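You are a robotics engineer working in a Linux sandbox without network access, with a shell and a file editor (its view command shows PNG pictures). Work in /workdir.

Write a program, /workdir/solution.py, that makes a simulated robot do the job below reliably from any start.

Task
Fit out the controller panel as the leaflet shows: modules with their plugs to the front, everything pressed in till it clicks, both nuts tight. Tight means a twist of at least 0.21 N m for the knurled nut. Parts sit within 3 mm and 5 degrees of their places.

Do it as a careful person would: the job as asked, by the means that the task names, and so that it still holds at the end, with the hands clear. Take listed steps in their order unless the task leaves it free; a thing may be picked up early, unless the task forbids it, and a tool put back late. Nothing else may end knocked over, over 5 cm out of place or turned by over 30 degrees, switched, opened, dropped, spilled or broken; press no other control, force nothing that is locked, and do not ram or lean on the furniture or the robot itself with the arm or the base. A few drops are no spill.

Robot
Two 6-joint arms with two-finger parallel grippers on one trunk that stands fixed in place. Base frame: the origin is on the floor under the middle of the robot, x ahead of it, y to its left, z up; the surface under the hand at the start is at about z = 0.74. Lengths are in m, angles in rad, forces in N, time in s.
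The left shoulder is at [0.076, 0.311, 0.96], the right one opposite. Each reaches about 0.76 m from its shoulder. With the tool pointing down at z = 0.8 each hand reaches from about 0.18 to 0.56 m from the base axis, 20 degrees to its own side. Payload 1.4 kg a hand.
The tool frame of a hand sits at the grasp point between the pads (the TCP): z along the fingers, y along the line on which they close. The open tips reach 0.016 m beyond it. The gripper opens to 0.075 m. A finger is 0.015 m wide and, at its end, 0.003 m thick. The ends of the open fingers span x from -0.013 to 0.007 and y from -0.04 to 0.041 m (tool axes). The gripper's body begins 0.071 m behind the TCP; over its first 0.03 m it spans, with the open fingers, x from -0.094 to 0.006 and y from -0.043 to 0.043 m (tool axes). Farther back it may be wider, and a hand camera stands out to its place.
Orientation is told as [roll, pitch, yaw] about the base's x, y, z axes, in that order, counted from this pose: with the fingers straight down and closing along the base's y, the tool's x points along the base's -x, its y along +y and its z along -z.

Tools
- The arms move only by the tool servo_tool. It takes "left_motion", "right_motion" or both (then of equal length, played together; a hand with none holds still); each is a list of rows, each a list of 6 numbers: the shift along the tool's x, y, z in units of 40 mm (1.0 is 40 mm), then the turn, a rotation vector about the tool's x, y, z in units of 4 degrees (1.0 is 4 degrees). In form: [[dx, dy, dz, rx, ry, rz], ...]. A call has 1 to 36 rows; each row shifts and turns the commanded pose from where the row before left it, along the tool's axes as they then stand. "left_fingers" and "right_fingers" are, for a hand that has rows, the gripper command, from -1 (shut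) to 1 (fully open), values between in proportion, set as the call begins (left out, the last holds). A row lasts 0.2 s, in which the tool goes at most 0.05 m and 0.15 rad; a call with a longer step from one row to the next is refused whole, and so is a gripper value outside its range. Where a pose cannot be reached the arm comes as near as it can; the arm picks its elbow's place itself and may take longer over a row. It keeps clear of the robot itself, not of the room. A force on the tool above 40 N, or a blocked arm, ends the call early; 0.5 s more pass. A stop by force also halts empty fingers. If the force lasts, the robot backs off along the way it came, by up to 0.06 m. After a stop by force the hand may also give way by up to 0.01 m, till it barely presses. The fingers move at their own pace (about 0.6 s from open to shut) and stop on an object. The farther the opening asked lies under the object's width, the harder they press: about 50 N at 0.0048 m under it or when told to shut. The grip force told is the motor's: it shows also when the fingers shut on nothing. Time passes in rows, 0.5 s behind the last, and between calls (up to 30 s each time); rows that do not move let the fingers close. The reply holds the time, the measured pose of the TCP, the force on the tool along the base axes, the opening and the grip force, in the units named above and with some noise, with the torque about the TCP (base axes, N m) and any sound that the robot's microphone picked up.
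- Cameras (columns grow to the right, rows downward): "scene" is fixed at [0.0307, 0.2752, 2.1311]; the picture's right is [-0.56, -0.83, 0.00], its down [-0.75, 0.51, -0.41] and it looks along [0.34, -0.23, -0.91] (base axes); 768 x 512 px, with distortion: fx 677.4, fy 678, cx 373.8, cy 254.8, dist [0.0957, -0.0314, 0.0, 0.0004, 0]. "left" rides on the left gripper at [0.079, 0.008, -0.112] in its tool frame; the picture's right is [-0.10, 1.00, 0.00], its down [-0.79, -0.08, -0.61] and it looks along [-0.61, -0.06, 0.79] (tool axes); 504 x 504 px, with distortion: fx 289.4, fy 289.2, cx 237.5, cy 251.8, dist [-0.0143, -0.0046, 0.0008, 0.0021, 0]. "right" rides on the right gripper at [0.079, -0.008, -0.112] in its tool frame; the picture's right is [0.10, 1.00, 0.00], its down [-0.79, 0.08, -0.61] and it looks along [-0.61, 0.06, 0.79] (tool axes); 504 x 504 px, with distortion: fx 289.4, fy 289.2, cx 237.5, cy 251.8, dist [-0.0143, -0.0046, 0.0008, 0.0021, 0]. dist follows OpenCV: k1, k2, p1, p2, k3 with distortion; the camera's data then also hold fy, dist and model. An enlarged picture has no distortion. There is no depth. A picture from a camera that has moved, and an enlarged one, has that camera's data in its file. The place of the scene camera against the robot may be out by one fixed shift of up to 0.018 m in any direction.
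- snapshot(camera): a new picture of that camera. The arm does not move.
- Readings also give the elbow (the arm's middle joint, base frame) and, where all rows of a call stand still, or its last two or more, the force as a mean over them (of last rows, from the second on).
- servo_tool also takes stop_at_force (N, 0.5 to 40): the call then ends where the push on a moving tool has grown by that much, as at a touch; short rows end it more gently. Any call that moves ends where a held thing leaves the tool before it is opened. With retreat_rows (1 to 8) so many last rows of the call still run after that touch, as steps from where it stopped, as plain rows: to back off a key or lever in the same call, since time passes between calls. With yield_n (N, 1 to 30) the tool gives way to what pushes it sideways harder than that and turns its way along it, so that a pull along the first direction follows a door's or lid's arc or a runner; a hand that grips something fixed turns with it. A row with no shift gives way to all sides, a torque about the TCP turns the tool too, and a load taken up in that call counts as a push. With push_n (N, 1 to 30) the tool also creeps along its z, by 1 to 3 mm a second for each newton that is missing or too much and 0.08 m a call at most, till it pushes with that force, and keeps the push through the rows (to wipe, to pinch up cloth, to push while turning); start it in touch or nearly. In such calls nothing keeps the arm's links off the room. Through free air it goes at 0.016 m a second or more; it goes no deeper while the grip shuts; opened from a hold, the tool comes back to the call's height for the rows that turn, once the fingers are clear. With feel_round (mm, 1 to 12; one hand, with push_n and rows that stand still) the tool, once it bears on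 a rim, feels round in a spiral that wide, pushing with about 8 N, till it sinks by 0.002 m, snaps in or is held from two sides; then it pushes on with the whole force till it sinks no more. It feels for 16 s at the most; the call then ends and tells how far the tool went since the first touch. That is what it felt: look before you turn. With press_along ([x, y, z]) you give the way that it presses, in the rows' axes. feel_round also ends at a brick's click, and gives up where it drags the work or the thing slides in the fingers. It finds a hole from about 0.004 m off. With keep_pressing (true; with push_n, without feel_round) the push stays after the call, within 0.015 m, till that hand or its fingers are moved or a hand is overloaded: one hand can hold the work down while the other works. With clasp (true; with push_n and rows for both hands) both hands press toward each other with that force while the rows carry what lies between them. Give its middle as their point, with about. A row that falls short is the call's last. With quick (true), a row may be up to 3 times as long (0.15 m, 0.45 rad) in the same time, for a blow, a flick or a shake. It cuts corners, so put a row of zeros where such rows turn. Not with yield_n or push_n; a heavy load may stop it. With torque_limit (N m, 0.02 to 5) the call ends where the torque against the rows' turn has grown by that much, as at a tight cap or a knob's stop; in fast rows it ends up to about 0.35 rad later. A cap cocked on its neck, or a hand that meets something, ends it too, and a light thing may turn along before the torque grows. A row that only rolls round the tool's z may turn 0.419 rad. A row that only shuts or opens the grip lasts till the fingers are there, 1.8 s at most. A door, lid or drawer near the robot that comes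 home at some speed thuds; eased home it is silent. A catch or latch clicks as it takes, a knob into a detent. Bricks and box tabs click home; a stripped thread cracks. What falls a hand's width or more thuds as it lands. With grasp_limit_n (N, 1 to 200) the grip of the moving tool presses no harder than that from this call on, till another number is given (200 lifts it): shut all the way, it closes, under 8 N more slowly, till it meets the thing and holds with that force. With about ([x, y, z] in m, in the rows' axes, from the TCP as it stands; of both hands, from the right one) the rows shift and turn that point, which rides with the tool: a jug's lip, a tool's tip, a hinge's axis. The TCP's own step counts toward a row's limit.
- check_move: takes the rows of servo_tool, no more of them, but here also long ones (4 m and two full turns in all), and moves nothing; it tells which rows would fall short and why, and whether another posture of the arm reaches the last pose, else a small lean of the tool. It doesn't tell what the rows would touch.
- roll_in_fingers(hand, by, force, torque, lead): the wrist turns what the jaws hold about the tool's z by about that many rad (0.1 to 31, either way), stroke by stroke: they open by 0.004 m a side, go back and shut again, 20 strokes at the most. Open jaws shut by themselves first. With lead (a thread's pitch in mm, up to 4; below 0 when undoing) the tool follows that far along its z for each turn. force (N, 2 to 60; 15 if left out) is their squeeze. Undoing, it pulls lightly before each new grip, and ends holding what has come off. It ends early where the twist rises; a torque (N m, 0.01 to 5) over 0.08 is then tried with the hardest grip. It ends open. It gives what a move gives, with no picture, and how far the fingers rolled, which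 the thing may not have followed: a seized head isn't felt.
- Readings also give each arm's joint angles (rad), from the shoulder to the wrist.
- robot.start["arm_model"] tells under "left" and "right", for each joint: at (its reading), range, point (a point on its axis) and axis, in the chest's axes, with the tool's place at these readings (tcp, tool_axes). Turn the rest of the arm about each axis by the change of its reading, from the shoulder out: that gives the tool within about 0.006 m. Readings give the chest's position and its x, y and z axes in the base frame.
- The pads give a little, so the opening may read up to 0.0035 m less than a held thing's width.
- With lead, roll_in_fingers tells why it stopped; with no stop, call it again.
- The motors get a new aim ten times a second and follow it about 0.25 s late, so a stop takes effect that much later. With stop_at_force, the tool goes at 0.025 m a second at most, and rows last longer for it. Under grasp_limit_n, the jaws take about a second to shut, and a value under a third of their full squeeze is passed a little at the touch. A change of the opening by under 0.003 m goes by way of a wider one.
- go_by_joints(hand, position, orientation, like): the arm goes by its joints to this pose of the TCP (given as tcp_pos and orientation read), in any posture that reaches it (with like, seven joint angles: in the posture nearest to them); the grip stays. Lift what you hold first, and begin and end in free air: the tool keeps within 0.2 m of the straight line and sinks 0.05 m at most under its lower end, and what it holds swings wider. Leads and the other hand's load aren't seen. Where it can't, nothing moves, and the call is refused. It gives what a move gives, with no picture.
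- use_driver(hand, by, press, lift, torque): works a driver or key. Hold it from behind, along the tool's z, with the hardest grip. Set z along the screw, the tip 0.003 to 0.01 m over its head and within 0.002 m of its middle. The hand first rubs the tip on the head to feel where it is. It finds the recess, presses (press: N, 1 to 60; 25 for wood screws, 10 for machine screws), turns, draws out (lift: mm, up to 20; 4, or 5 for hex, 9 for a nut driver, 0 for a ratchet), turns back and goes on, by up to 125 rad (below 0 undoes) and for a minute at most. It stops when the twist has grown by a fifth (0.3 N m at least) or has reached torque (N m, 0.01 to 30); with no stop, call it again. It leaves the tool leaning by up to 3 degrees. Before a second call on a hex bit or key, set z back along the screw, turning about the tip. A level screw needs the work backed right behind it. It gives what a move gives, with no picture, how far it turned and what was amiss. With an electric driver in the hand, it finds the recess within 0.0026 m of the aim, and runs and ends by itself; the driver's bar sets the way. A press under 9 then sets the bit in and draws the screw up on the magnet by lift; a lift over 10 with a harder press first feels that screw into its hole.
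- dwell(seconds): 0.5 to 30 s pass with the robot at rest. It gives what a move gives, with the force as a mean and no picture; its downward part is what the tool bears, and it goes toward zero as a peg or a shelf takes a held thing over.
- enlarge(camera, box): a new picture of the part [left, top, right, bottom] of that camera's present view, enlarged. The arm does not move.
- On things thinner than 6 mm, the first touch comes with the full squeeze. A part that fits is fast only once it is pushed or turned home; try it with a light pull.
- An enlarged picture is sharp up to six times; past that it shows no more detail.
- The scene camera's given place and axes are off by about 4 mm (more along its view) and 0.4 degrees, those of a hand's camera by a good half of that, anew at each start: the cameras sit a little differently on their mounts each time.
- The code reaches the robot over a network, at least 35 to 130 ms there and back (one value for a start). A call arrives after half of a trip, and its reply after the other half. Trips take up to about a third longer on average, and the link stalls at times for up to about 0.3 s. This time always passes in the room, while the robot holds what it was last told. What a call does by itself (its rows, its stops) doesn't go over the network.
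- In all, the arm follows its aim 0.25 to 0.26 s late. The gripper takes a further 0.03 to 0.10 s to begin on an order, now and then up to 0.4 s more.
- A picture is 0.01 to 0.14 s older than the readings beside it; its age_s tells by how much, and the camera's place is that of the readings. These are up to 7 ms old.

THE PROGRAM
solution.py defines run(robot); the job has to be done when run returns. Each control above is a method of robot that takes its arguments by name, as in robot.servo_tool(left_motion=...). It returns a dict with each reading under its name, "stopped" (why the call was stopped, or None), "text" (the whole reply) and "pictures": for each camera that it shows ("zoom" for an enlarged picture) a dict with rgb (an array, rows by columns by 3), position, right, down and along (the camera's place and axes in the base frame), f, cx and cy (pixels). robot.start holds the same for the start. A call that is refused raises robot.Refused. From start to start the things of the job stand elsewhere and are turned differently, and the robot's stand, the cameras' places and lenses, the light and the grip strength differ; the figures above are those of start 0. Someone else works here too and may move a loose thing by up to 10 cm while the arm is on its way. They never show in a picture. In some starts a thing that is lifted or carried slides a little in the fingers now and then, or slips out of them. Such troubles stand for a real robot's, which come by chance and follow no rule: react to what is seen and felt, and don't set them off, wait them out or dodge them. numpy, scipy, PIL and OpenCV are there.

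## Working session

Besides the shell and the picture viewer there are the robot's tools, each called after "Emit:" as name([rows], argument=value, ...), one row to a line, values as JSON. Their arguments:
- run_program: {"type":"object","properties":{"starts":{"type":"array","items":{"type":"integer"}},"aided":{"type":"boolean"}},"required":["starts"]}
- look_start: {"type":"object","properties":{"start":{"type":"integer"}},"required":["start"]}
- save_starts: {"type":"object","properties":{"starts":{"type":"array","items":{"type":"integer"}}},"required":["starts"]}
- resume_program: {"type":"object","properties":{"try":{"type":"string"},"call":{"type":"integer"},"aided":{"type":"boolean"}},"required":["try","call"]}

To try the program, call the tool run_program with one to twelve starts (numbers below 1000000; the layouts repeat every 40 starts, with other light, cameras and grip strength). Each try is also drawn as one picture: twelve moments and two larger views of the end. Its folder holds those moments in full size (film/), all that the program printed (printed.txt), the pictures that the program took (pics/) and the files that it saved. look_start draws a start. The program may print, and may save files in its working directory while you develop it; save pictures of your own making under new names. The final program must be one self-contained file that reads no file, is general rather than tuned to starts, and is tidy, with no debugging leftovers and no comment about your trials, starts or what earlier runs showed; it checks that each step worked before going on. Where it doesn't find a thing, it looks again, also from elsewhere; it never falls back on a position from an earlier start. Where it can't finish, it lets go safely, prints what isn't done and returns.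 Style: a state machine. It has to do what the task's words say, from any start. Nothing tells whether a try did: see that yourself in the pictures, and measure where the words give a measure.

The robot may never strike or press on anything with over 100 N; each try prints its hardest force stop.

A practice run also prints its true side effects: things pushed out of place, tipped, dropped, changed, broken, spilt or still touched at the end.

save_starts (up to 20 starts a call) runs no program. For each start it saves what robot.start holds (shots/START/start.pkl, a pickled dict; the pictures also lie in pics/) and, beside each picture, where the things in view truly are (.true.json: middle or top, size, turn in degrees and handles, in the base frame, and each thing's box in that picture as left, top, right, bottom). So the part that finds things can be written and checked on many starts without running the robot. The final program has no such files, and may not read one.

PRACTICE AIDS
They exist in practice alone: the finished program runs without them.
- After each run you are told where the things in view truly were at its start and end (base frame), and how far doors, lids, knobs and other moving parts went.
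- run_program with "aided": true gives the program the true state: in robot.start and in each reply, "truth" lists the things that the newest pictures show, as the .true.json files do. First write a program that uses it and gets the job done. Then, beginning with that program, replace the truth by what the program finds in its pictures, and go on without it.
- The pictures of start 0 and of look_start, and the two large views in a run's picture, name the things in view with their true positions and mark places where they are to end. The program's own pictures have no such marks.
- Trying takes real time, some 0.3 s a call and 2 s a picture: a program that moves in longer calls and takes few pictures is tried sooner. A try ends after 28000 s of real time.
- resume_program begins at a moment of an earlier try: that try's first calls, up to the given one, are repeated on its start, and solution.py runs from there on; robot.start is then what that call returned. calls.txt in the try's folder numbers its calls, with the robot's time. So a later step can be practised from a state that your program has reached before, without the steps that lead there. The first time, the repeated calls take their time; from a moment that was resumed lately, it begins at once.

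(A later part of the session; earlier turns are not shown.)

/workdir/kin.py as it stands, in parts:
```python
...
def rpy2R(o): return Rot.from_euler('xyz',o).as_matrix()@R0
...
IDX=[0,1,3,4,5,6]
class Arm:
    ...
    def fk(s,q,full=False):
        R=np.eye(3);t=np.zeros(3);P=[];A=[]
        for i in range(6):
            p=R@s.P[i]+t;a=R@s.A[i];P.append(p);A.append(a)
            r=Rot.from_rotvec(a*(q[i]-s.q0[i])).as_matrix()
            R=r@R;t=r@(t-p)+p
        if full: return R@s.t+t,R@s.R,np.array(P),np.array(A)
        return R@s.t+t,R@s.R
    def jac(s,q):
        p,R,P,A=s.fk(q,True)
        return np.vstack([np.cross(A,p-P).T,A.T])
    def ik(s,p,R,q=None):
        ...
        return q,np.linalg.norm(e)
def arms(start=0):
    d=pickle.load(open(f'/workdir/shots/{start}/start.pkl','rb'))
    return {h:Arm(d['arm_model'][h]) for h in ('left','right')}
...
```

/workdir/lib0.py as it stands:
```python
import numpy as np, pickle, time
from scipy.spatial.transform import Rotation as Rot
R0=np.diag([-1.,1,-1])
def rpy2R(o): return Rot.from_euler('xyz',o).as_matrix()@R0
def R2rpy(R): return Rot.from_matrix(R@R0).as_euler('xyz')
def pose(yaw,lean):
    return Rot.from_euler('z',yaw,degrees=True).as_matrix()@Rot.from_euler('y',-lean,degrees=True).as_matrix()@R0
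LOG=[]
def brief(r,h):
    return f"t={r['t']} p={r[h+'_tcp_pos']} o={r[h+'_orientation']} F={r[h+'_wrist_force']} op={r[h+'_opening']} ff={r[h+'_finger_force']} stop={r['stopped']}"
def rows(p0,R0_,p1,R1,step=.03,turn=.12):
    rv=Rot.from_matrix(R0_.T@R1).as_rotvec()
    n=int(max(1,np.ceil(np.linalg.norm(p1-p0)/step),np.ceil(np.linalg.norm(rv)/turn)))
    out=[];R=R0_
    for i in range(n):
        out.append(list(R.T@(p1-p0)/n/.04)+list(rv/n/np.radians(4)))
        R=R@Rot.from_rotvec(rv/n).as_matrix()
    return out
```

View /workdir/v/a.png

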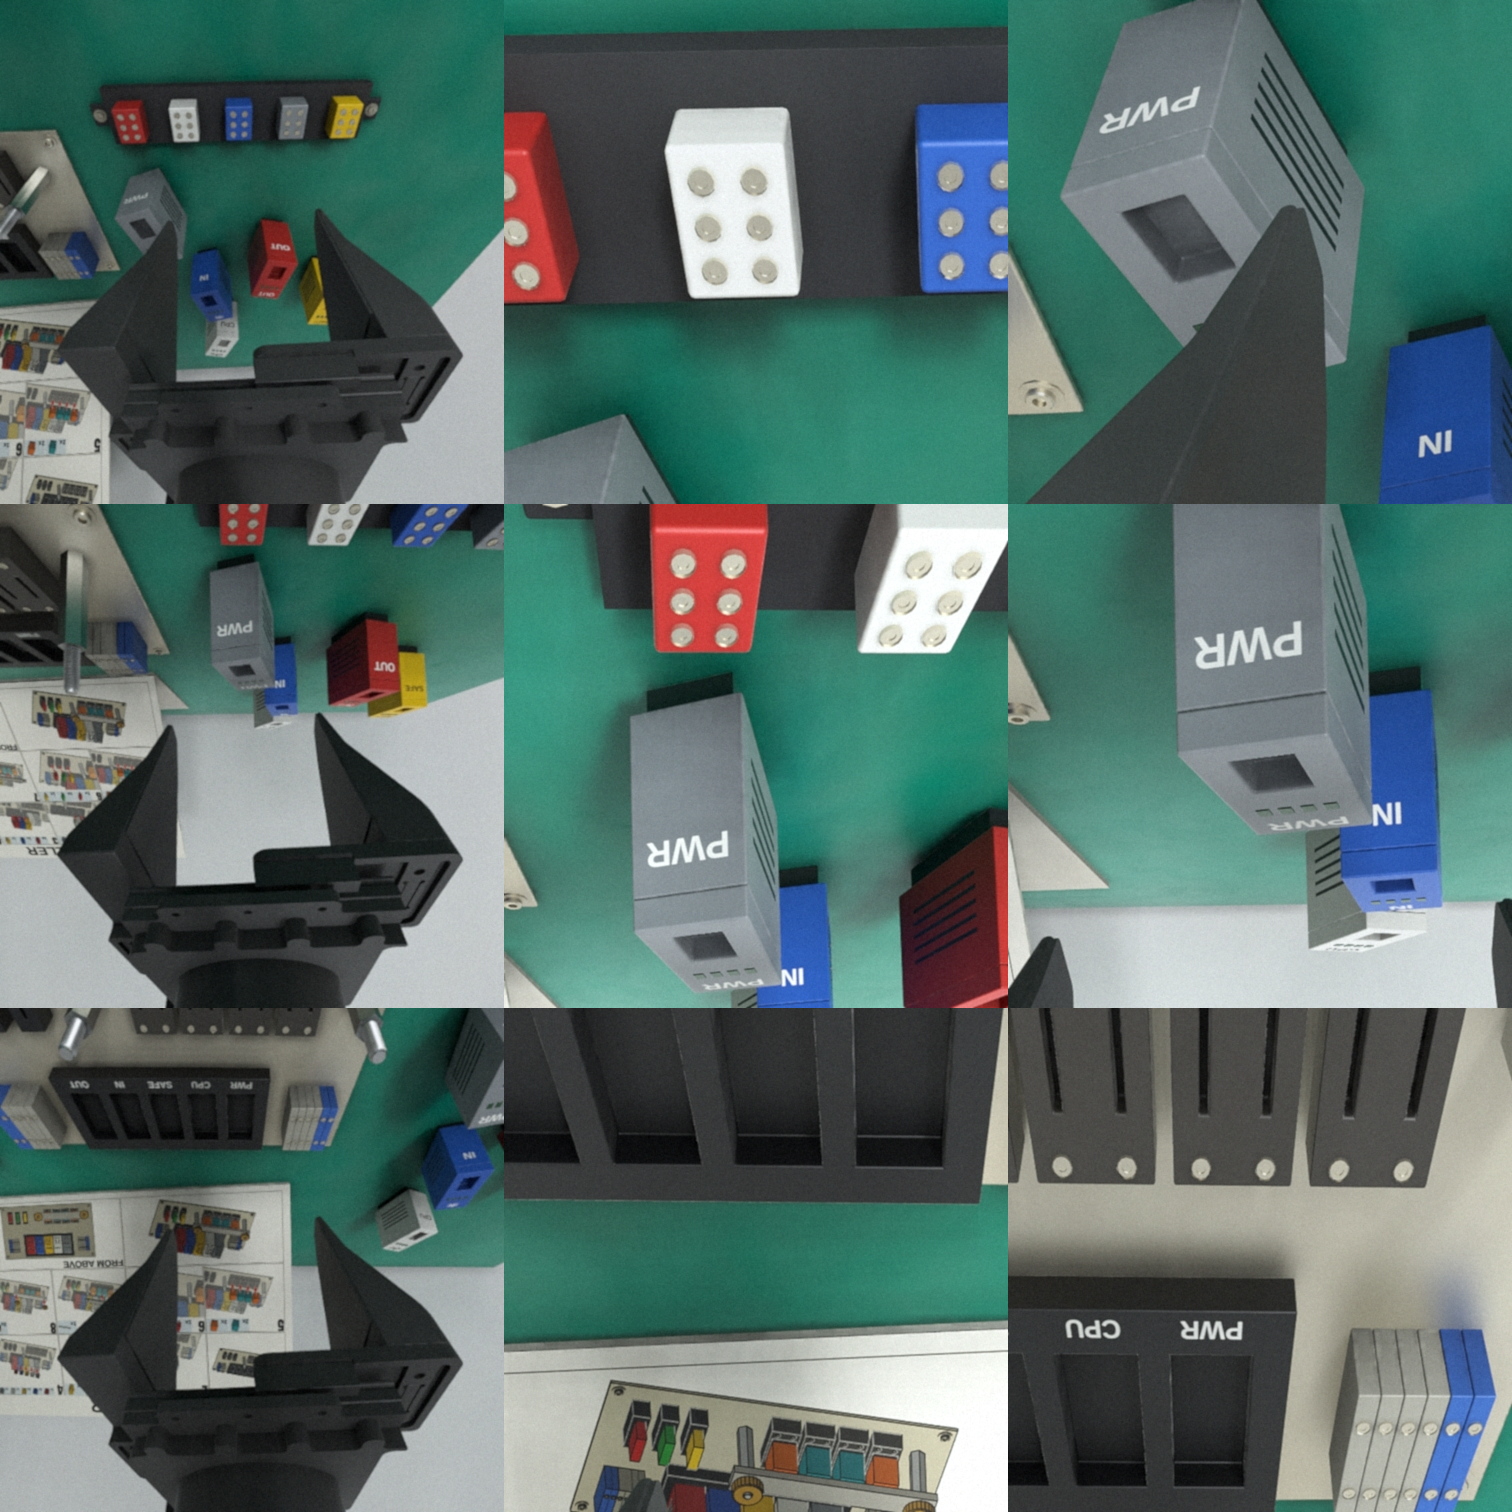

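View /workdir/v/b.png

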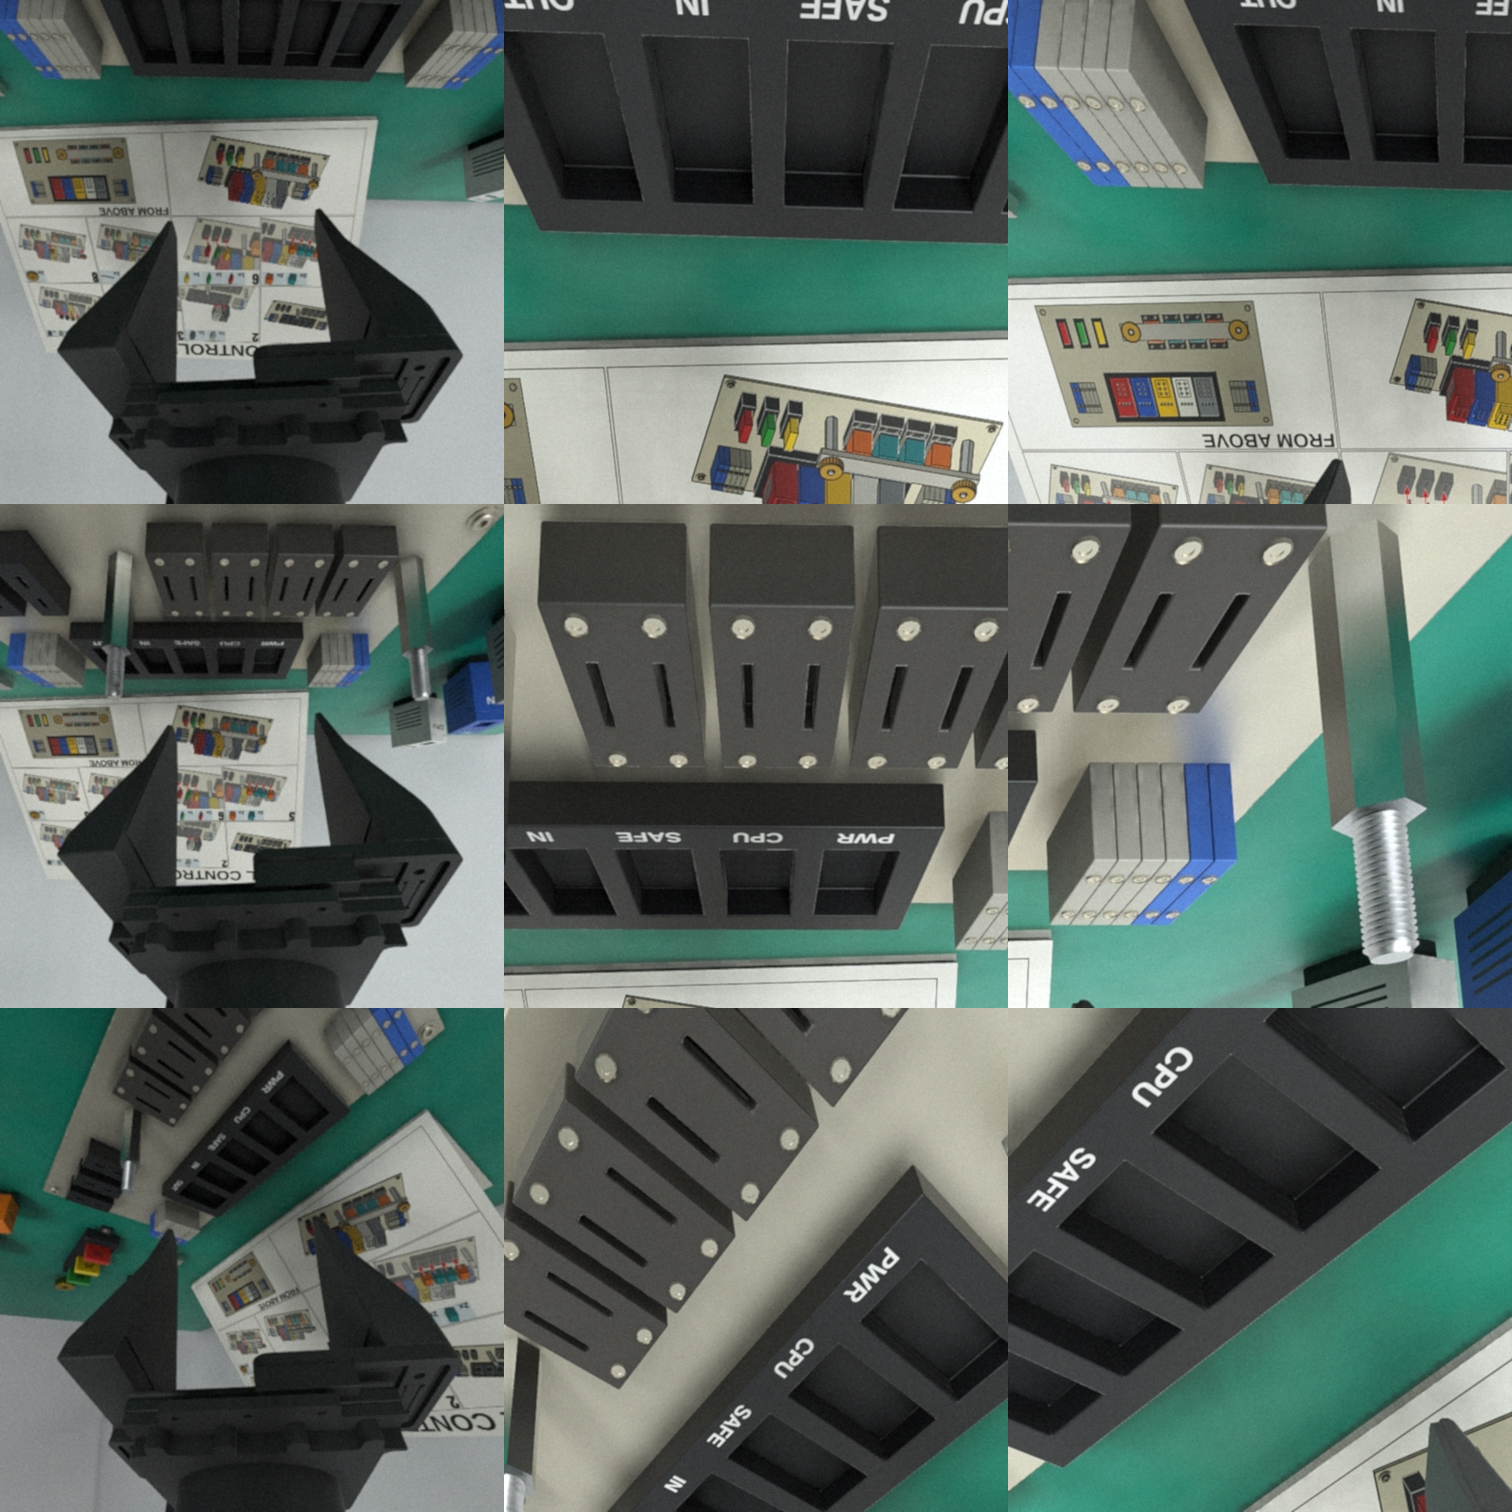

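View /workdir/v/c.png

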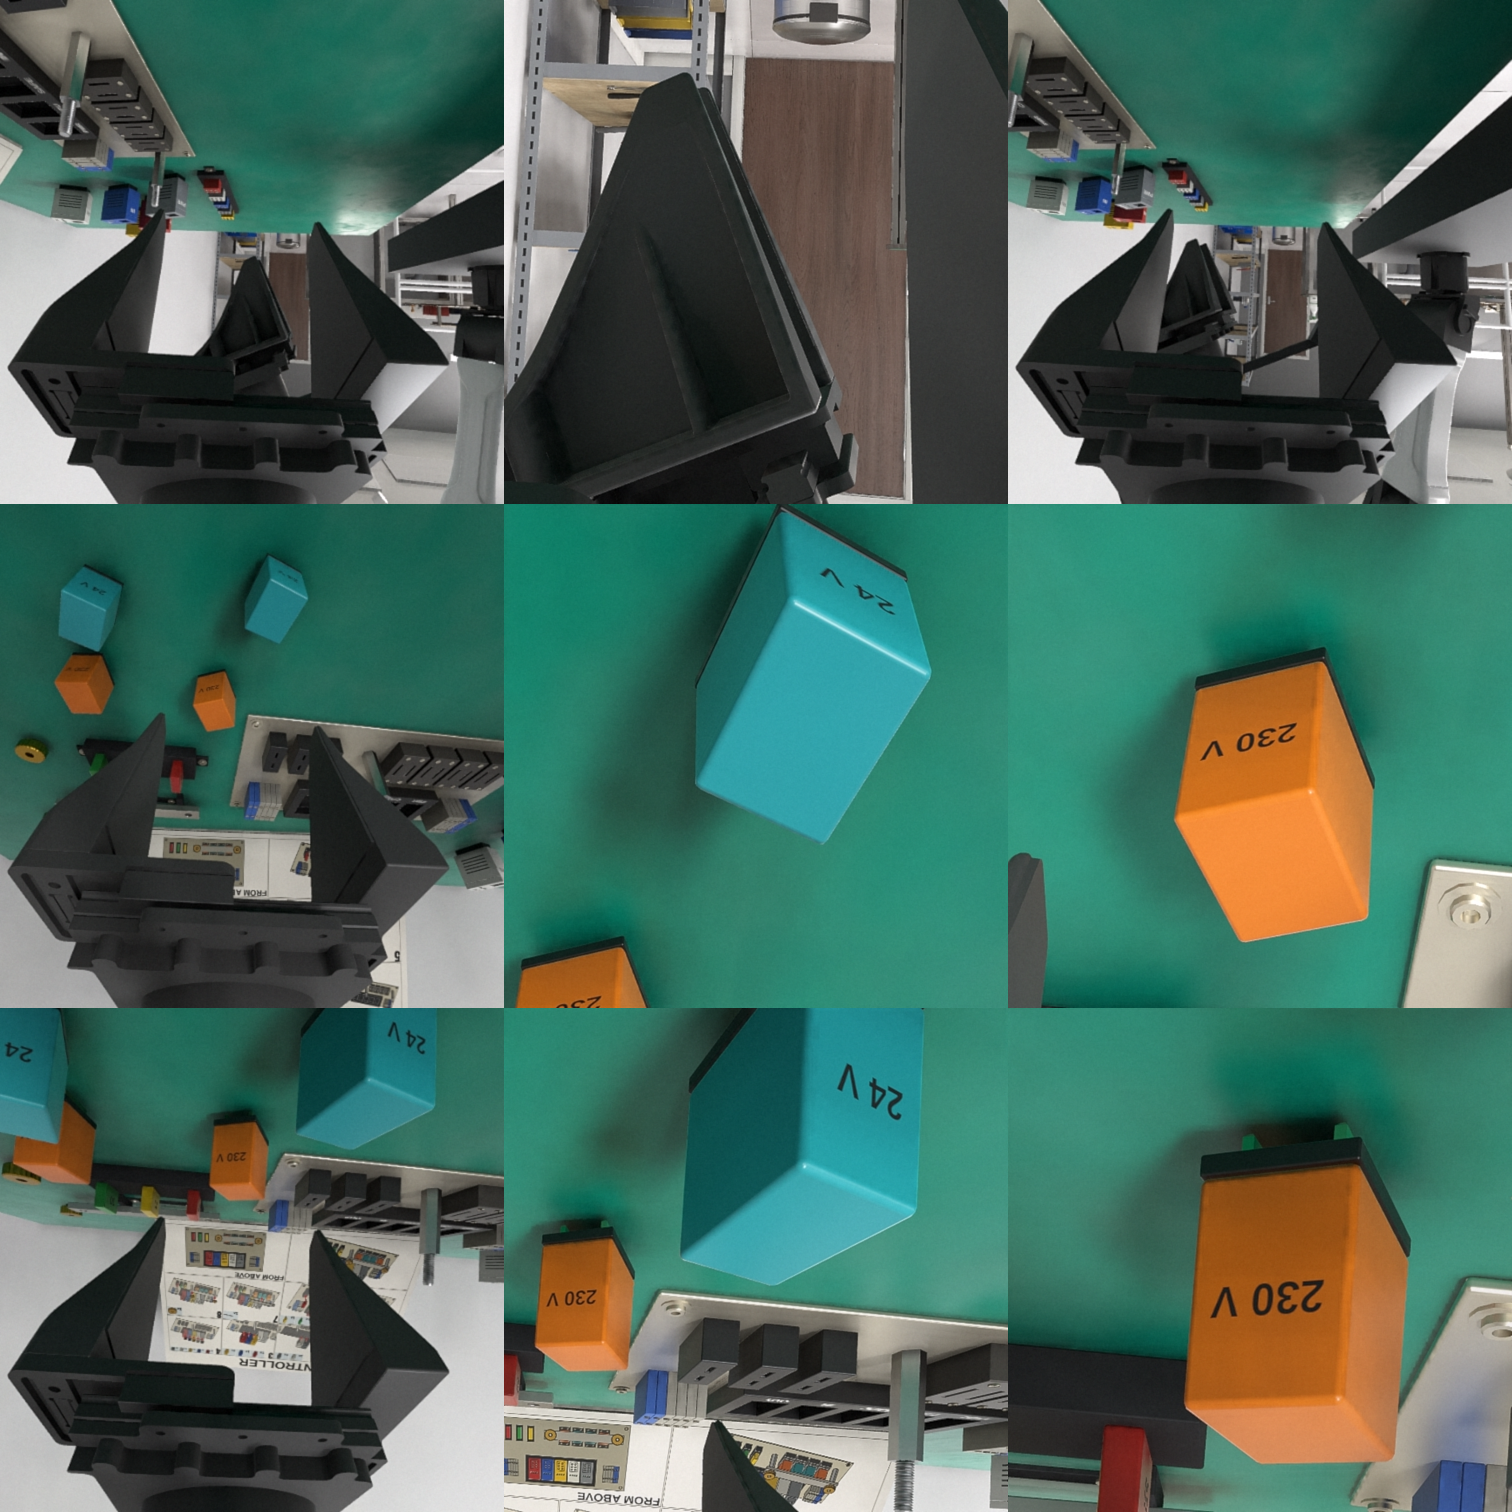

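View /workdir/v/d.png

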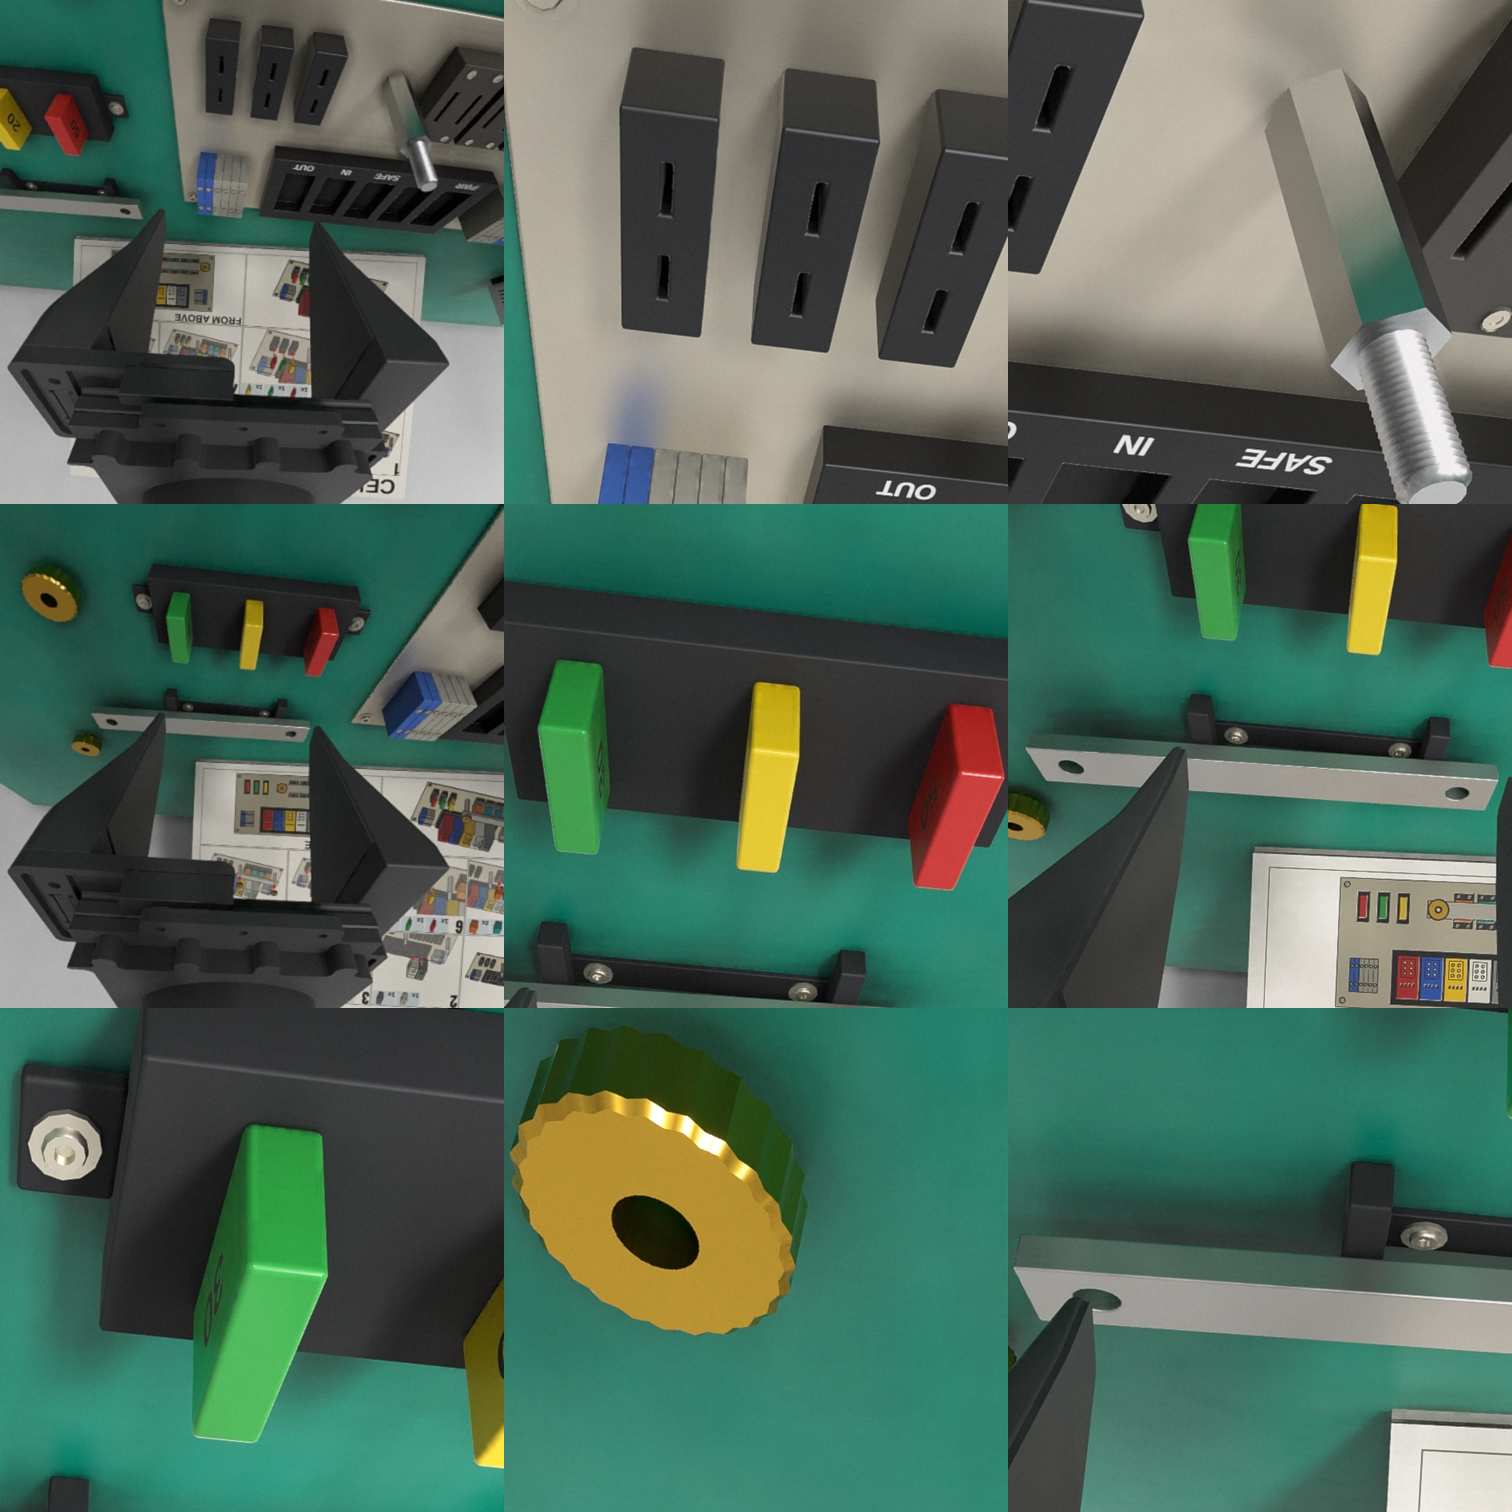

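```bash
cd /workdir; cat > ana1.py <<'EOF'
from kin import *
np.set_printoptions(precision=3,suppress=True,linewidth=200)
A=arms()
rec=pickle.load(open('runs/004_start0/rec.pkl','rb'))
X=[];Y=[]
for e in rec:
    if e[0]!='move': continue
    _,h,p,R,r=e
    q=np.array(r[h+'_joint angles'])[IDX]
    pp,RR=A[h].fk(q)
    pm=np.array(r[h+'_tcp_pos']);Rm=rpy2R(r[h+'_orientation'])
    qm,_=A[h].ik(pm,Rm,q)
    qc,err=A[h].ik(p,R,q)
    W=np.r_[r[h+'_wrist_force'],r[h+'_wrist_torque']]
    tau=A[h].jac(q).T@W
    print(h[0],'fkerr',(pp-pm)*1e3,'dq',(qc-qm)*1e3,'tau',tau,round(err,4))
    X.append(qc-qm);Y.append(tau)
X=np.array(X);Y=np.array(Y)
for j in range(6):
    print(j,np.polyfit(X[:,j],Y[:,j],1),np.corrcoef(X[:,j],Y[:,j])[0,1])
EOF
python3 ana1.py
```

```text
l fkerr [ 0.308 -0.013  0.103] dq [  5.042  15.944 -10.89  -12.568   4.484  10.036] tau [-0.005  0.791  1.497  1.134  0.013 -0.001] 0.0
l fkerr [-0.416 -0.204 -0.358] dq [  4.623 -14.139  11.039 -15.852   6.496   5.173] tau [-0.167  0.402 -0.568 -0.378  0.017 -0.034] 0.0
l fkerr [-0.417 -0.029 -0.184] dq [  3.037  12.292 -20.066  -3.006  -2.626   6.184] tau [ 0.043 -0.131 -0.287 -0.283  0.003 -0.01 ] 0.0
l fkerr [0.293 0.3   0.076] dq [  3.868  22.258 -13.098  -3.466  12.82    1.667] tau [-0.249  0.452  1.121  1.107  0.074 -0.145] 0.0
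l fkerr [-0.192 -0.424 -0.178] dq [ -6.347 -17.024  -6.501  -2.29    3.688  -4.141] tau [ 0.375  0.614 -0.042 -0.223 -0.218  0.087] 0.0
l fkerr [-0.431  0.23  -0.525] dq [-6.577 -0.513 -1.817 -7.462 -7.676 -6.278] tau [-0.427 -1.173 -2.28  -2.488  0.169 -0.201] 0.0
l fkerr [-0.211  0.071 -0.168] dq [  8.208 -13.03  -24.131   9.331   7.332  14.937] tau [-0.171  1.082  1.275  0.443  0.022 -0.08 ] 0.0
r fkerr [-0.121 -0.312 -0.529] dq [ -1.396  13.225 -13.445   1.943 -13.625 -15.584] tau [0.115 0.331 0.676 0.433 0.015 0.122] 0.0
r fkerr [ 0.53  -0.351 -0.169] dq [  0.114 -13.804   7.476  -0.939   6.296   1.448] tau [-0.599 -0.754 -1.656 -0.897  0.156 -0.169] 0.0
l fkerr [-0.075  0.036  0.058] dq [-0.863  4.231 -7.738 11.016 -2.938 -2.863] tau [ 0.041  0.095  0.217  0.128 -0.034  0.067] 0.0
r fkerr [-0.369 -0.509  0.18 ] dq [ -4.212  14.053 -16.199  13.505   8.289   8.701] tau [ 0.166  0.452  1.436  0.981 -0.099 -0.065] 0.0
r fkerr [ 0.086 -0.139  0.142] dq [  1.098   7.017  13.376 -12.823   3.602  -9.975] tau [ 0.054 -0.423 -0.654 -0.305 -0.068  0.035] 0.0
r fkerr [-0.028  0.051 -0.062] dq [ -5.072   4.567 -18.41    5.437  -6.013   7.773] tau [ 0.232  0.545  1.082  0.611 -0.092 -0.03 ] 0.0
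r fkerr [-0.006 -0.277  0.243] dq [ 2.369 13.983 -6.299  5.553 -9.279  6.469] tau [-0.361  1.511  2.958  2.42   0.119 -0.283] 0.0
r fkerr [0.079 0.102 0.292] dq [ -1.92  -14.559  -5.781   4.093 -11.71   -7.347] tau [ 0.304 -0.435 -1.236 -1.009 -0.064  0.088] 0.0
r fkerr [-0.44   0.602 -0.595] dq [ -1.113 -15.464   3.822  -6.502  -7.24   -4.666] tau [ 0.204  0.14  -0.197 -0.205 -0.056  0.055] 0.0
r fkerr [ 0.337 -0.47  -0.069] dq [  3.363  17.924 -16.532   6.023  -6.93   -4.846] tau [ 0.149  0.396  1.289  1.078 -0.018  0.182] 0.0
r fkerr [ 0.397  0.057 -0.155] dq [ -3.286 -13.637   9.403   0.858   8.582   6.719] tau [ 0.361 -0.088 -0.609 -0.53  -0.203 -0.021] 0.0
0 [-23.332   0.005] -0.3528545471450769
1 [12.347  0.195] 0.2666411364278155
2 [-65.8  -0.2] -0.575410526609299
3 [44.011  0.13 ] 0.3438107864491909
4 [-1.915 -0.015] -0.14606275045392164
5 [-6.946 -0.017] -0.46680328780345903
```

```bash
cd /workdir; python3 - <<'EOF'
src=open('kin.py').read()
a=src.index('IDX=');b=src.index('def arms')
open('lib1.py','w').write(open('lib0.py').read()+src[a:b]+'''
class X:
    def __init__(s,robot):
        s.robot=robot; r=robot.start; s.r=r; s.rec=[]; s.last={}
        s.cmd={h:(np.array(r[h+'_tcp_pos']),rpy2R(r[h+'_orientation'])) for h in ('left','right')}
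        s.A={h:Arm(r['arm_model'][h]) for h in s.cmd}
        s.rec.append(('start',{k:v for k,v in r.items() if k!='pictures'}))
    def go(s,h,p,R,still=0,**k):
        p=np.array(p,float)
        r=s.robot.servo_tool(**{h+'_motion':rows(*s.cmd[h],p,R)+[[0]*6]*still},**k)
        s.cmd[h]=(p,R); s.r=r
        s.rec.append(('move',h,p,R,r)); return r
    def snap(s,h):
        c=s.robot.snapshot(camera=h)['pictures'][h]; s.last[h]=c
        s.rec.append(('pic',h,c)); return c
    def zoom(s,h,b):
        c=s.robot.enlarge(camera=h,box=b)['pictures']['zoom']
        s.rec.append(('zoom',h,c)); return c
    def save(s): pickle.dump(s.rec,open('rec.pkl','wb'))
''')
EOF
cat lib1.py > solution.py; cat >> solution.py <<'EOF'
def run(robot):
    x=X(robot); print('t0',time.time())
    rng=np.random.default_rng(int(robot.start['left_tcp_pos'][0]*1e4))
    for h,sg in (('left',1),('right',-1)):
        x.go(h,[.24,.3*sg,.86],pose(0,-15))
        for f in (1,.2,-.4,-.9):
            x.go(h,*x.cmd[h],still=2,**{h+'_fingers':f}); x.zoom(h,[100,170,400,470])
            if f in (1,-.9): x.snap(h)
        x.go(h,[.3,.4*sg,.93],pose(0,0),**{h+'_fingers':1})
    h='left'
    for p,lean in (([.57,.06,.87],38),([.52,.09,.87],12)):
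        x.go(h,p,pose(0,lean))
        q0,_=x.A[h].ik(*x.cmd[h]); x.snap(h)
        d=np.zeros(6)
        for i in range(14):
            d=np.clip(d+rng.normal(0,1,6)*[.006,.014,.014,.012,.010,.010],-.03,.03)
            x.go(h,*x.A[h].fk(q0+d),still=i%2); x.snap(h)
    x.save(); print('t1',time.time())
EOF
```

```text
(no output)
```

Emit:
run_program(starts=[2,3,10,12])

```text
start 2: the program ran to its end; ended at 49 s after 84 calls; force stops 0; side effects: none; picture: runs/005_start2/film.png
truly, at the start (base frame, m): hold-down bar middle [0.669, -0.234, 0.754], turned -87.0 degrees; power module middle [0.577, 0.242, 0.772], turned -72.0 degrees; processor module middle [0.744, 0.321, 0.772], turned -55.0 degrees; safety module middle [0.582, 0.425, 0.772], turned -124.0 degrees; input module middle [0.653, 0.306, 0.772], turned -99.0 degrees; output module middle [0.566, 0.333, 0.772], turned -100.0 degrees; terminal plug middle [0.48, 0.363, 0.754], turned -90.0 degrees; terminal plug middle [0.48, 0.287, 0.754], turned -90.0 degrees; terminal plug middle [0.48, 0.401, 0.754], turned -90.0 degrees; terminal plug middle [0.48, 0.325, 0.754], turned -90.0 degrees; terminal plug middle [0.48, 0.249, 0.754], turned -90.0 degrees; plug-in relay middle [0.386, -0.144, 0.76], turned -97.0 degrees; plug-in relay middle [0.498, -0.247, 0.76], turned -85.0 degrees; plug-in relay middle [0.486, -0.295, 0.76], turned -64.0 degrees; plug-in relay middle [0.371, -0.24, 0.76], turned -54.0 degrees; blade fuse middle [0.565, -0.225, 0.759], turned -90.0 degrees
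truly, at the end (base frame, m): hold-down bar middle [0.669, -0.234, 0.754], turned -87.0 degrees; power module middle [0.577, 0.242, 0.772], turned -72.0 degrees; processor module middle [0.744, 0.321, 0.772], turned -55.0 degrees; safety module middle [0.582, 0.425, 0.772], turned -124.0 degrees; input module middle [0.653, 0.306, 0.772], turned -99.0 degrees; output module middle [0.566, 0.333, 0.772], turned -100.0 degrees; terminal plug middle [0.48, 0.363, 0.754], turned -90.0 degrees; terminal plug middle [0.48, 0.287, 0.754], turned -90.0 degrees; terminal plug middle [0.48, 0.401, 0.754], turned -90.0 degrees; terminal plug middle [0.48, 0.325, 0.754], turned -90.0 degrees; terminal plug middle [0.48, 0.249, 0.754], turned -90.0 degrees; plug-in relay middle [0.386, -0.144, 0.76], turned -97.0 degrees; plug-in relay middle [0.498, -0.247, 0.76], turned -85.0 degrees; plug-in relay middle [0.486, -0.295, 0.76], turned -64.0 degrees; plug-in relay middle [0.371, -0.24, 0.76], turned -54.0 degrees; blade fuse middle [0.565, -0.225, 0.759], turned -90.0 degrees
t0 1798030000.282456
t1 1798030084.212963

start 3: the program ran to its end; ended at 50 s after 84 calls; force stops 0; side effects: none; picture: runs/005_start3/film.png
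truly, at the start (base frame, m): hold-down bar middle [0.678, -0.272, 0.754], turned -79.0 degrees; power module middle [0.587, 0.26, 0.772], turned -81.0 degrees; processor module middle [0.763, 0.285, 0.772], turned -108.0 degrees; safety module middle [0.645, 0.348, 0.772], turned -90.0 degrees; input module middle [0.679, 0.294, 0.772], turned -73.0 degrees; output module middle [0.558, 0.344, 0.772], turned -89.0 degrees; terminal plug middle [0.48, 0.363, 0.754], turned -90.0 degrees; terminal plug middle [0.48, 0.287, 0.754], turned -90.0 degrees; terminal plug middle [0.48, 0.401, 0.754], turned -90.0 degrees; terminal plug middle [0.48, 0.325, 0.754], turned -90.0 degrees; terminal plug middle [0.48, 0.249, 0.754], turned -90.0 degrees; plug-in relay middle [0.447, -0.119, 0.76], turned -132.0 degrees; plug-in relay middle [0.414, -0.23, 0.76], turned -100.0 degrees; plug-in relay middle [0.493, -0.257, 0.76], turned -119.0 degrees; plug-in relay middle [0.491, -0.367, 0.76], turned -49.0 degrees; blade fuse middle [0.565, -0.225, 0.759], turned -90.0 degrees
truly, at the end (base frame, m): hold-down bar middle [0.678, -0.272, 0.754], turned -79.0 degrees; power module middle [0.587, 0.26, 0.772], turned -81.0 degrees; processor module middle [0.763, 0.285, 0.772], turned -108.0 degrees; safety module middle [0.645, 0.348, 0.772], turned -90.0 degrees; input module middle [0.679, 0.294, 0.772], turned -73.0 degrees; output module middle [0.558, 0.344, 0.772], turned -89.0 degrees; terminal plug middle [0.48, 0.363, 0.754], turned -90.0 degrees; terminal plug middle [0.48, 0.287, 0.754], turned -90.0 degrees; terminal plug middle [0.48, 0.401, 0.754], turned -90.0 degrees; terminal plug middle [0.48, 0.325, 0.754], turned -90.0 degrees; terminal plug middle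 [0.48, 0.249, 0.754], turned -90.0 degrees; plug-in relay middle [0.447, -0.119, 0.76], turned -132.0 degrees; plug-in relay middle [0.414, -0.23, 0.76], turned -100.0 degrees; plug-in relay middle [0.493, -0.257, 0.76], turned -119.0 degrees; plug-in relay middle [0.491, -0.367, 0.76], turned -49.0 degrees; blade fuse middle [0.565, -0.225, 0.759], turned -90.0 degrees
t0 1798030000.2225072
t1 1798030083.9262562

start 10: the program ran to its end; ended at 54 s after 84 calls; force stops 0; side effects: none; picture: runs/005_start10/film.png
truly, at the start (base frame, m): hold-down bar middle [0.697, -0.254, 0.749], turned -83.0 degrees; power module middle [0.55, 0.241, 0.772], turned -108.0 degrees; processor module middle [0.69, 0.374, 0.772], turned -77.0 degrees; safety module middle [0.564, 0.387, 0.772], turned -82.0 degrees; input module middle [0.69, 0.257, 0.772], turned -69.0 degrees; output module middle [0.539, 0.323, 0.772], turned -111.0 degrees; terminal plug middle [0.48, 0.363, 0.754], turned -90.0 degrees; terminal plug middle [0.48, 0.287, 0.754], turned -90.0 degrees; terminal plug middle [0.48, 0.401, 0.754], turned -90.0 degrees; terminal plug middle [0.48, 0.325, 0.754], turned -90.0 degrees; terminal plug middle [0.48, 0.249, 0.754], turned -90.0 degrees; plug-in relay middle [0.427, -0.157, 0.76], turned -90.0 degrees; plug-in relay middle [0.387, -0.112, 0.76], turned -77.0 degrees; plug-in relay middle [0.413, -0.295, 0.76], turned -79.0 degrees; plug-in relay middle [0.46, -0.331, 0.76], turned -96.0 degrees; blade fuse middle [0.565, -0.225, 0.759], turned -90.0 degrees
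truly, at the end (base frame, m): hold-down bar middle [0.697, -0.254, 0.749], turned -83.0 degrees; power module middle [0.55, 0.241, 0.772], turned -108.0 degrees; processor module middle [0.69, 0.374, 0.772], turned -77.0 degrees; safety module middle [0.564, 0.387, 0.772], turned -82.0 degrees; input module middle [0.69, 0.257, 0.772], turned -69.0 degrees; output module middle [0.539, 0.323, 0.772], turned -111.0 degrees; terminal plug middle [0.48, 0.363, 0.754], turned -90.0 degrees; terminal plug middle [0.48, 0.287, 0.754], turned -90.0 degrees; terminal plug middle [0.48, 0.401, 0.754], turned -90.0 degrees; terminal plug middle [0.48, 0.325, 0.754], turned -90.0 degrees; terminal plug middle [0.48, 0.249, 0.754], turned -90.0 degrees; plug-in relay middle [0.427, -0.157, 0.76], turned -90.0 degrees; plug-in relay middle [0.387, -0.112, 0.76], turned -77.0 degrees; plug-in relay middle [0.413, -0.295, 0.76], turned -79.0 degrees; plug-in relay middle [0.46, -0.331, 0.76], turned -96.0 degrees; blade fuse middle [0.565, -0.225, 0.759], turned -90.0 degrees
t0 1798030001.1344435
t1 1798030091.5129464

start 12: the program ran to its end; ended at 55 s after 84 calls; force stops 0; side effects: none; picture: runs/005_start12/film.png
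truly, at the start (base frame, m): hold-down bar middle [0.67, -0.152, 0.751], turned -111.0 degrees; power module middle [0.547, 0.236, 0.772], turned -107.0 degrees; processor module middle [0.731, 0.318, 0.772], turned -107.0 degrees; safety module middle [0.637, 0.38, 0.772], turned -94.0 degrees; input module middle [0.703, 0.252, 0.772], turned -84.0 degrees; output module middle [0.626, 0.22, 0.772], turned -92.0 degrees; terminal plug middle [0.48, 0.363, 0.754], turned -90.0 degrees; terminal plug middle [0.48, 0.287, 0.754], turned -90.0 degrees; terminal plug middle [0.48, 0.401, 0.754], turned -90.0 degrees; terminal plug middle [0.48, 0.325, 0.754], turned -90.0 degrees; terminal plug middle [0.48, 0.249, 0.754], turned -90.0 degrees; plug-in relay middle [0.437, -0.136, 0.76], turned -130.0 degrees; plug-in relay middle [0.499, -0.224, 0.76], turned -79.0 degrees; plug-in relay middle [0.373, -0.238, 0.76], turned -102.0 degrees; plug-in relay middle [0.492, -0.361, 0.76], turned -83.0 degrees; blade fuse middle [0.565, -0.225, 0.759], turned -90.0 degrees
truly, at the end (base frame, m): hold-down bar middle [0.67, -0.152, 0.751], turned -111.0 degrees; power module middle [0.547, 0.236, 0.772], turned -107.0 degrees; processor module middle [0.731, 0.318, 0.772], turned -107.0 degrees; safety module middle [0.637, 0.38, 0.772], turned -94.0 degrees; input module middle [0.703, 0.252, 0.772], turned -84.0 degrees; output module middle [0.626, 0.22, 0.772], turned -92.0 degrees; terminal plug middle [0.48, 0.363, 0.754], turned -90.0 degrees; terminal plug middle [0.48, 0.287, 0.754], turned -90.0 degrees; terminal plug middle [0.48, 0.401, 0.754], turned -90.0 degrees; terminal plug middle [0.48, 0.325, 0.754], turned -90.0 degrees; terminal plug middle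 [0.48, 0.249, 0.754], turned -90.0 degrees; plug-in relay middle [0.437, -0.136, 0.76], turned -130.0 degrees; plug-in relay middle [0.499, -0.224, 0.76], turned -79.0 degrees; plug-in relay middle [0.373, -0.238, 0.76], turned -102.0 degrees; plug-in relay middle [0.492, -0.361, 0.76], turned -83.0 degrees; blade fuse middle [0.565, -0.225, 0.759], turned -90.0 degrees
t0 1798030000.2277095
t1 1798030094.2124593
```

```bash
cd /workdir; ls runs; cat runs/00[5-9]*/printed.txt; du -sh runs; df -h /workdir
```

```text
001_start0
003_start0
004_start0
005_start10
005_start12
005_start2
005_start3
t0 1798030001.1344435
t1 1798030091.5129464
t0 1798030000.2277095
t1 1798030094.2124593
t0 1798030000.282456
t1 1798030084.212963
t0 1798030000.2225072
t1 1798030083.9262562
232M	runs
Filesystem      Size  Used Avail Use% Mounted on
/dev/vda        252G  1.7G   80G   3% /
```

```bash
cd /workdir; cat > ba0.py <<'EOF'
import json,numpy as np
from scipy.optimize import least_squares
from scipy.spatial.transform import Rotation as Rot
D='runs/004_start0/pics/'
def cam(n): return json.load(open((n if '/' in n else D+n)+'.json'))
P=dict(pt=3,rx0=5,rx1=77,ry=84,rz=17,bx=43,bhx=22,bhy=10,bp=31,sx=-46,sy=96,sp=30,shx=24,shy=13,sz=19,sl=6,slh=10,fx=-46,fy=-72,fp=26,fhx=20,fhy=8,fz=19,f0=3,f1=12,tx0=20,tx1=60,ty0=103,ty1=139,tz=33,ux=-46,uy1=126,uy2=-26,uh=56,uz=78,phx=85,phy=155)
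S='runs/001_start0/pics/006_zoom'
O=[]
def add(v,im,off,L):
    for e,u,w in L: O.append((v,im,e,u-off[0],w-off[1]))
add('S',S,(0,0),[('phx,phy,pt',66,275),('phx,-phy,pt',461,40),('-phx,-phy,pt',607,230),('-phx,phy,pt',201,484),('rx1,ry,rz',162,219),('rx1,-ry,rz',382,89),('rx0,-ry,rz',439,172),('rx0,ry,rz',220,303),('bx,2*bp,rz',217,243),('bx,-2*bp,rz',380,146),('sx,sy,sz',245,378),('sx,sy-3*sp,sz',369,304),('ux,uy1,uz',192,374),('ux,uy2,uz',408,243),('fx,fy,fz',470,240),('fx,fy-2*fp,fz',536,198)])
add('A','013_zoom',(1008,1008),[('rx0,ry,rz',1296,1311),('rx0,ry,pt',1294,1279),('bx-bhx,2*bp-bhy,rz',1172,1355),('bx-bhx,2*bp+bhy,rz',1252,1356),('bx+bhx,2*bp-bhy,rz',1174,1487),('bx+bhx,2*bp+bhy,rz',1243,1488),('bx-bhx,bp-bhy,rz',1058,1354),('bx-bhx,bp+bhy,rz',1139,1355),('sx+shx,sy-shy,sz',1310,1186),('sx+shx,sy+shy,sz',1426,1187),('sx+shx,sy-sp-shy,sz',1175,1185),('sx+shx,sy-sp+shy,sz',1290,1186),('sx+shx,sy-2*sp-shy,sz',1038,1183),('tx0,ty0,pt',1352,1330),('tx0,ty1,pt',1481,1331),('tx0,ty0,tz',1357,1366),('tx0,ty1,tz',1496,1368)])
add('A','012_zoom',(504,1008),[('rx1,ry,rz',980,1202),('bx+bhx,2*bp-bhy,rz',857,1166),('bx+bhx,2*bp+bhy,rz',943,1167),('bx+bhx,-bhy,rz',615,1163)])
add('B','022_zoom',(504,504),[('sx-shx,sy-3*sp-shy,pt',542,524),('sx-shx,sy-3*sp+shy,pt',686,525),('sx-shx,sy-3*sp-shy,sz',538,604),('sx-shx,sy-3*sp+shy,sz',685,604),('sx+shx,sy-3*sp-shy,sz',594,767),('sx+shx,sy-3*sp+shy,sz',705,767),('sx-shx,sy-2*sp+shy,pt',853,526),('sx-shx,sy-2*sp+shy,sz',853,605),('sx+shx,sy-2*sp+shy,sz',830,768),('sx-slh,sy-3*sp-sl,sz',592,665),('sx+slh,sy-3*sp-sl,sz',610,728),('sx-slh,sy-3*sp+sl,sz',662,665),('sx+slh,sy-3*sp+sl,sz',671,728),('rx0,ry,pt',943,785),('rx0,ry,rz',944,826),('rx1,ry,rz',898,929),('bx-bhx,2*bp-bhy,rz',823,851),('bx-bhx,2*bp+bhy,rz',897,851),('bx+bhx,2*bp-bhy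,rz',815,914),('bx+bhx,2*bp+bhy,rz',877,914)])
add('B','023_zoom',(1008,504),[('ux,uy1,uh',1380,818),('ux,uy1,uz',1391,950),('tx0,ty0,pt',1093,764),('tx0,ty1,pt',1229,765),('tx0,ty0,tz',1092,858),('tx0,ty1,tz',1236,860),('tx1,ty0,tz',1050,923),('tx1,ty1,tz',1170,925)])
add('B','021_left',(0,504),[('ux,uy2,uz',115,693),('rx0,-ry,pt',70,622)])
add('C','051_zoom',(504,0),[('fx-fhx,fy-2*fp-fhy,pt',632,48),('fx-fhx,fy-2*fp+fhy,pt',724,59),('fx-fhx,fy-2*fp-fhy,fz',621,106),('fx-fhx,fy-2*fp+fhy,fz',719,116),('fx+fhx,fy-2*fp-fhy,fz',622,327),('fx+fhx,fy-2*fp+fhy,fz',701,336),('fx-fhx,fy-fp+fhy,pt',876,80),('fx-fhx,fy-fp+fhy,fz',878,140),('fx+fhx,fy-fp+fhy,fz',828,351),('fx-f1,fy-2*fp,fz',669,161),('fx-f0,fy-2*fp,fz',666,215),('fx+f0,fy-2*fp,fz',664,255),('fx+f1,fy-2*fp,fz',662,299),('rx0,-ry,pt',824,426),('rx0,-ry,rz',820,466),('tx0,-ty1,pt',608,444),('tx0,-ty0,pt',747,459)])
add('C','052_zoom',(1008,0),[('ux,uy2,uz',1439,492),('ux,uy2,uh',1391,352)])
add('C','050_right',(0,0),[('phx,-phy,pt',187,204),('rx1,-ry,rz',260,213)])
V=['S','A','B','C'];K=[k for k in P if k not in('pt','bp')]
C={o[1]:cam(o[1]) for o in O}
def res(x):
    p=dict(P);p.update(zip(K,x[24:]));r=[]
    for v,im,e,u,w in O:
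        c=C[im];d=x[V.index(v)*6:][:6]
        X=np.array(eval(e,{},p))/1e3+[.575,.028,.74]
        R=np.array([c['right'],c['down'],c['along']])
        Y=R@Rot.from_rotvec(d[3:]).as_matrix().T@(X-c['position']-d[:3])
        r+=[c['cx']+c['f']*Y[0]/Y[2]-u,c['cy']+c['f']*Y[1]/Y[2]-w]
    return np.r_[r,(x[24:]-[P[k] for k in K])*.01]
s=least_squares(res,np.r_[np.zeros(24),[P[k] for k in K]],loss='soft_l1')
print({k:round(float(v),1) for k,v in zip(K,s.x[24:])})
np.set_printoptions(precision=1,suppress=True,linewidth=200)
print(s.x[:24].reshape(4,6)*[1e3,1e3,1e3,57.3,57.3,57.3]);print(np.abs(s.fun).max(),s.fun.std())
EOF
python3 ba0.py
```

```text
{'rx0': 8.8, 'rx1': 75.9, 'ry': 84.1, 'rz': 15.5, 'bx': 42.9, 'bhx': 19.8, 'bhy': 11.1, 'sx': -46.2, 'sy': 97.2, 'sp': 30.4, 'shx': 22.5, 'shy': 13.0, 'sz': 19.8, 'sl': 6.7, 'slh': 8.8, 'fx': -46.5, 'fy': -71.9, 'fp': 26.0, 'fhx': 19.7, 'fhy': 7.8, 'fz': 21.7, 'f0': 3.6, 'f1': 12.5, 'tx0': 21.8, 'tx1': 65.1, 'ty0': 101.3, 'ty1': 138.1, 'tz': 28.6, 'ux': -45.6, 'uy1': 129.0, 'uy2': -25.3, 'uh': 55.2, 'uz': 79.3, 'phx': 83.5, 'phy': 153.3}
[[ 44.8  17.3   2.2  -0.6   1.4   0. ]
 [-16.3 -16.2   2.8  -3.5  -8.8   5. ]
 [-10.9 -25.3   5.9  -3.7  -4.4   5.2]
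 [  5.3  -7.3  -0.3  -0.5   1.7  -0.1]]
23.519865961411256 3.4359012348297795
```

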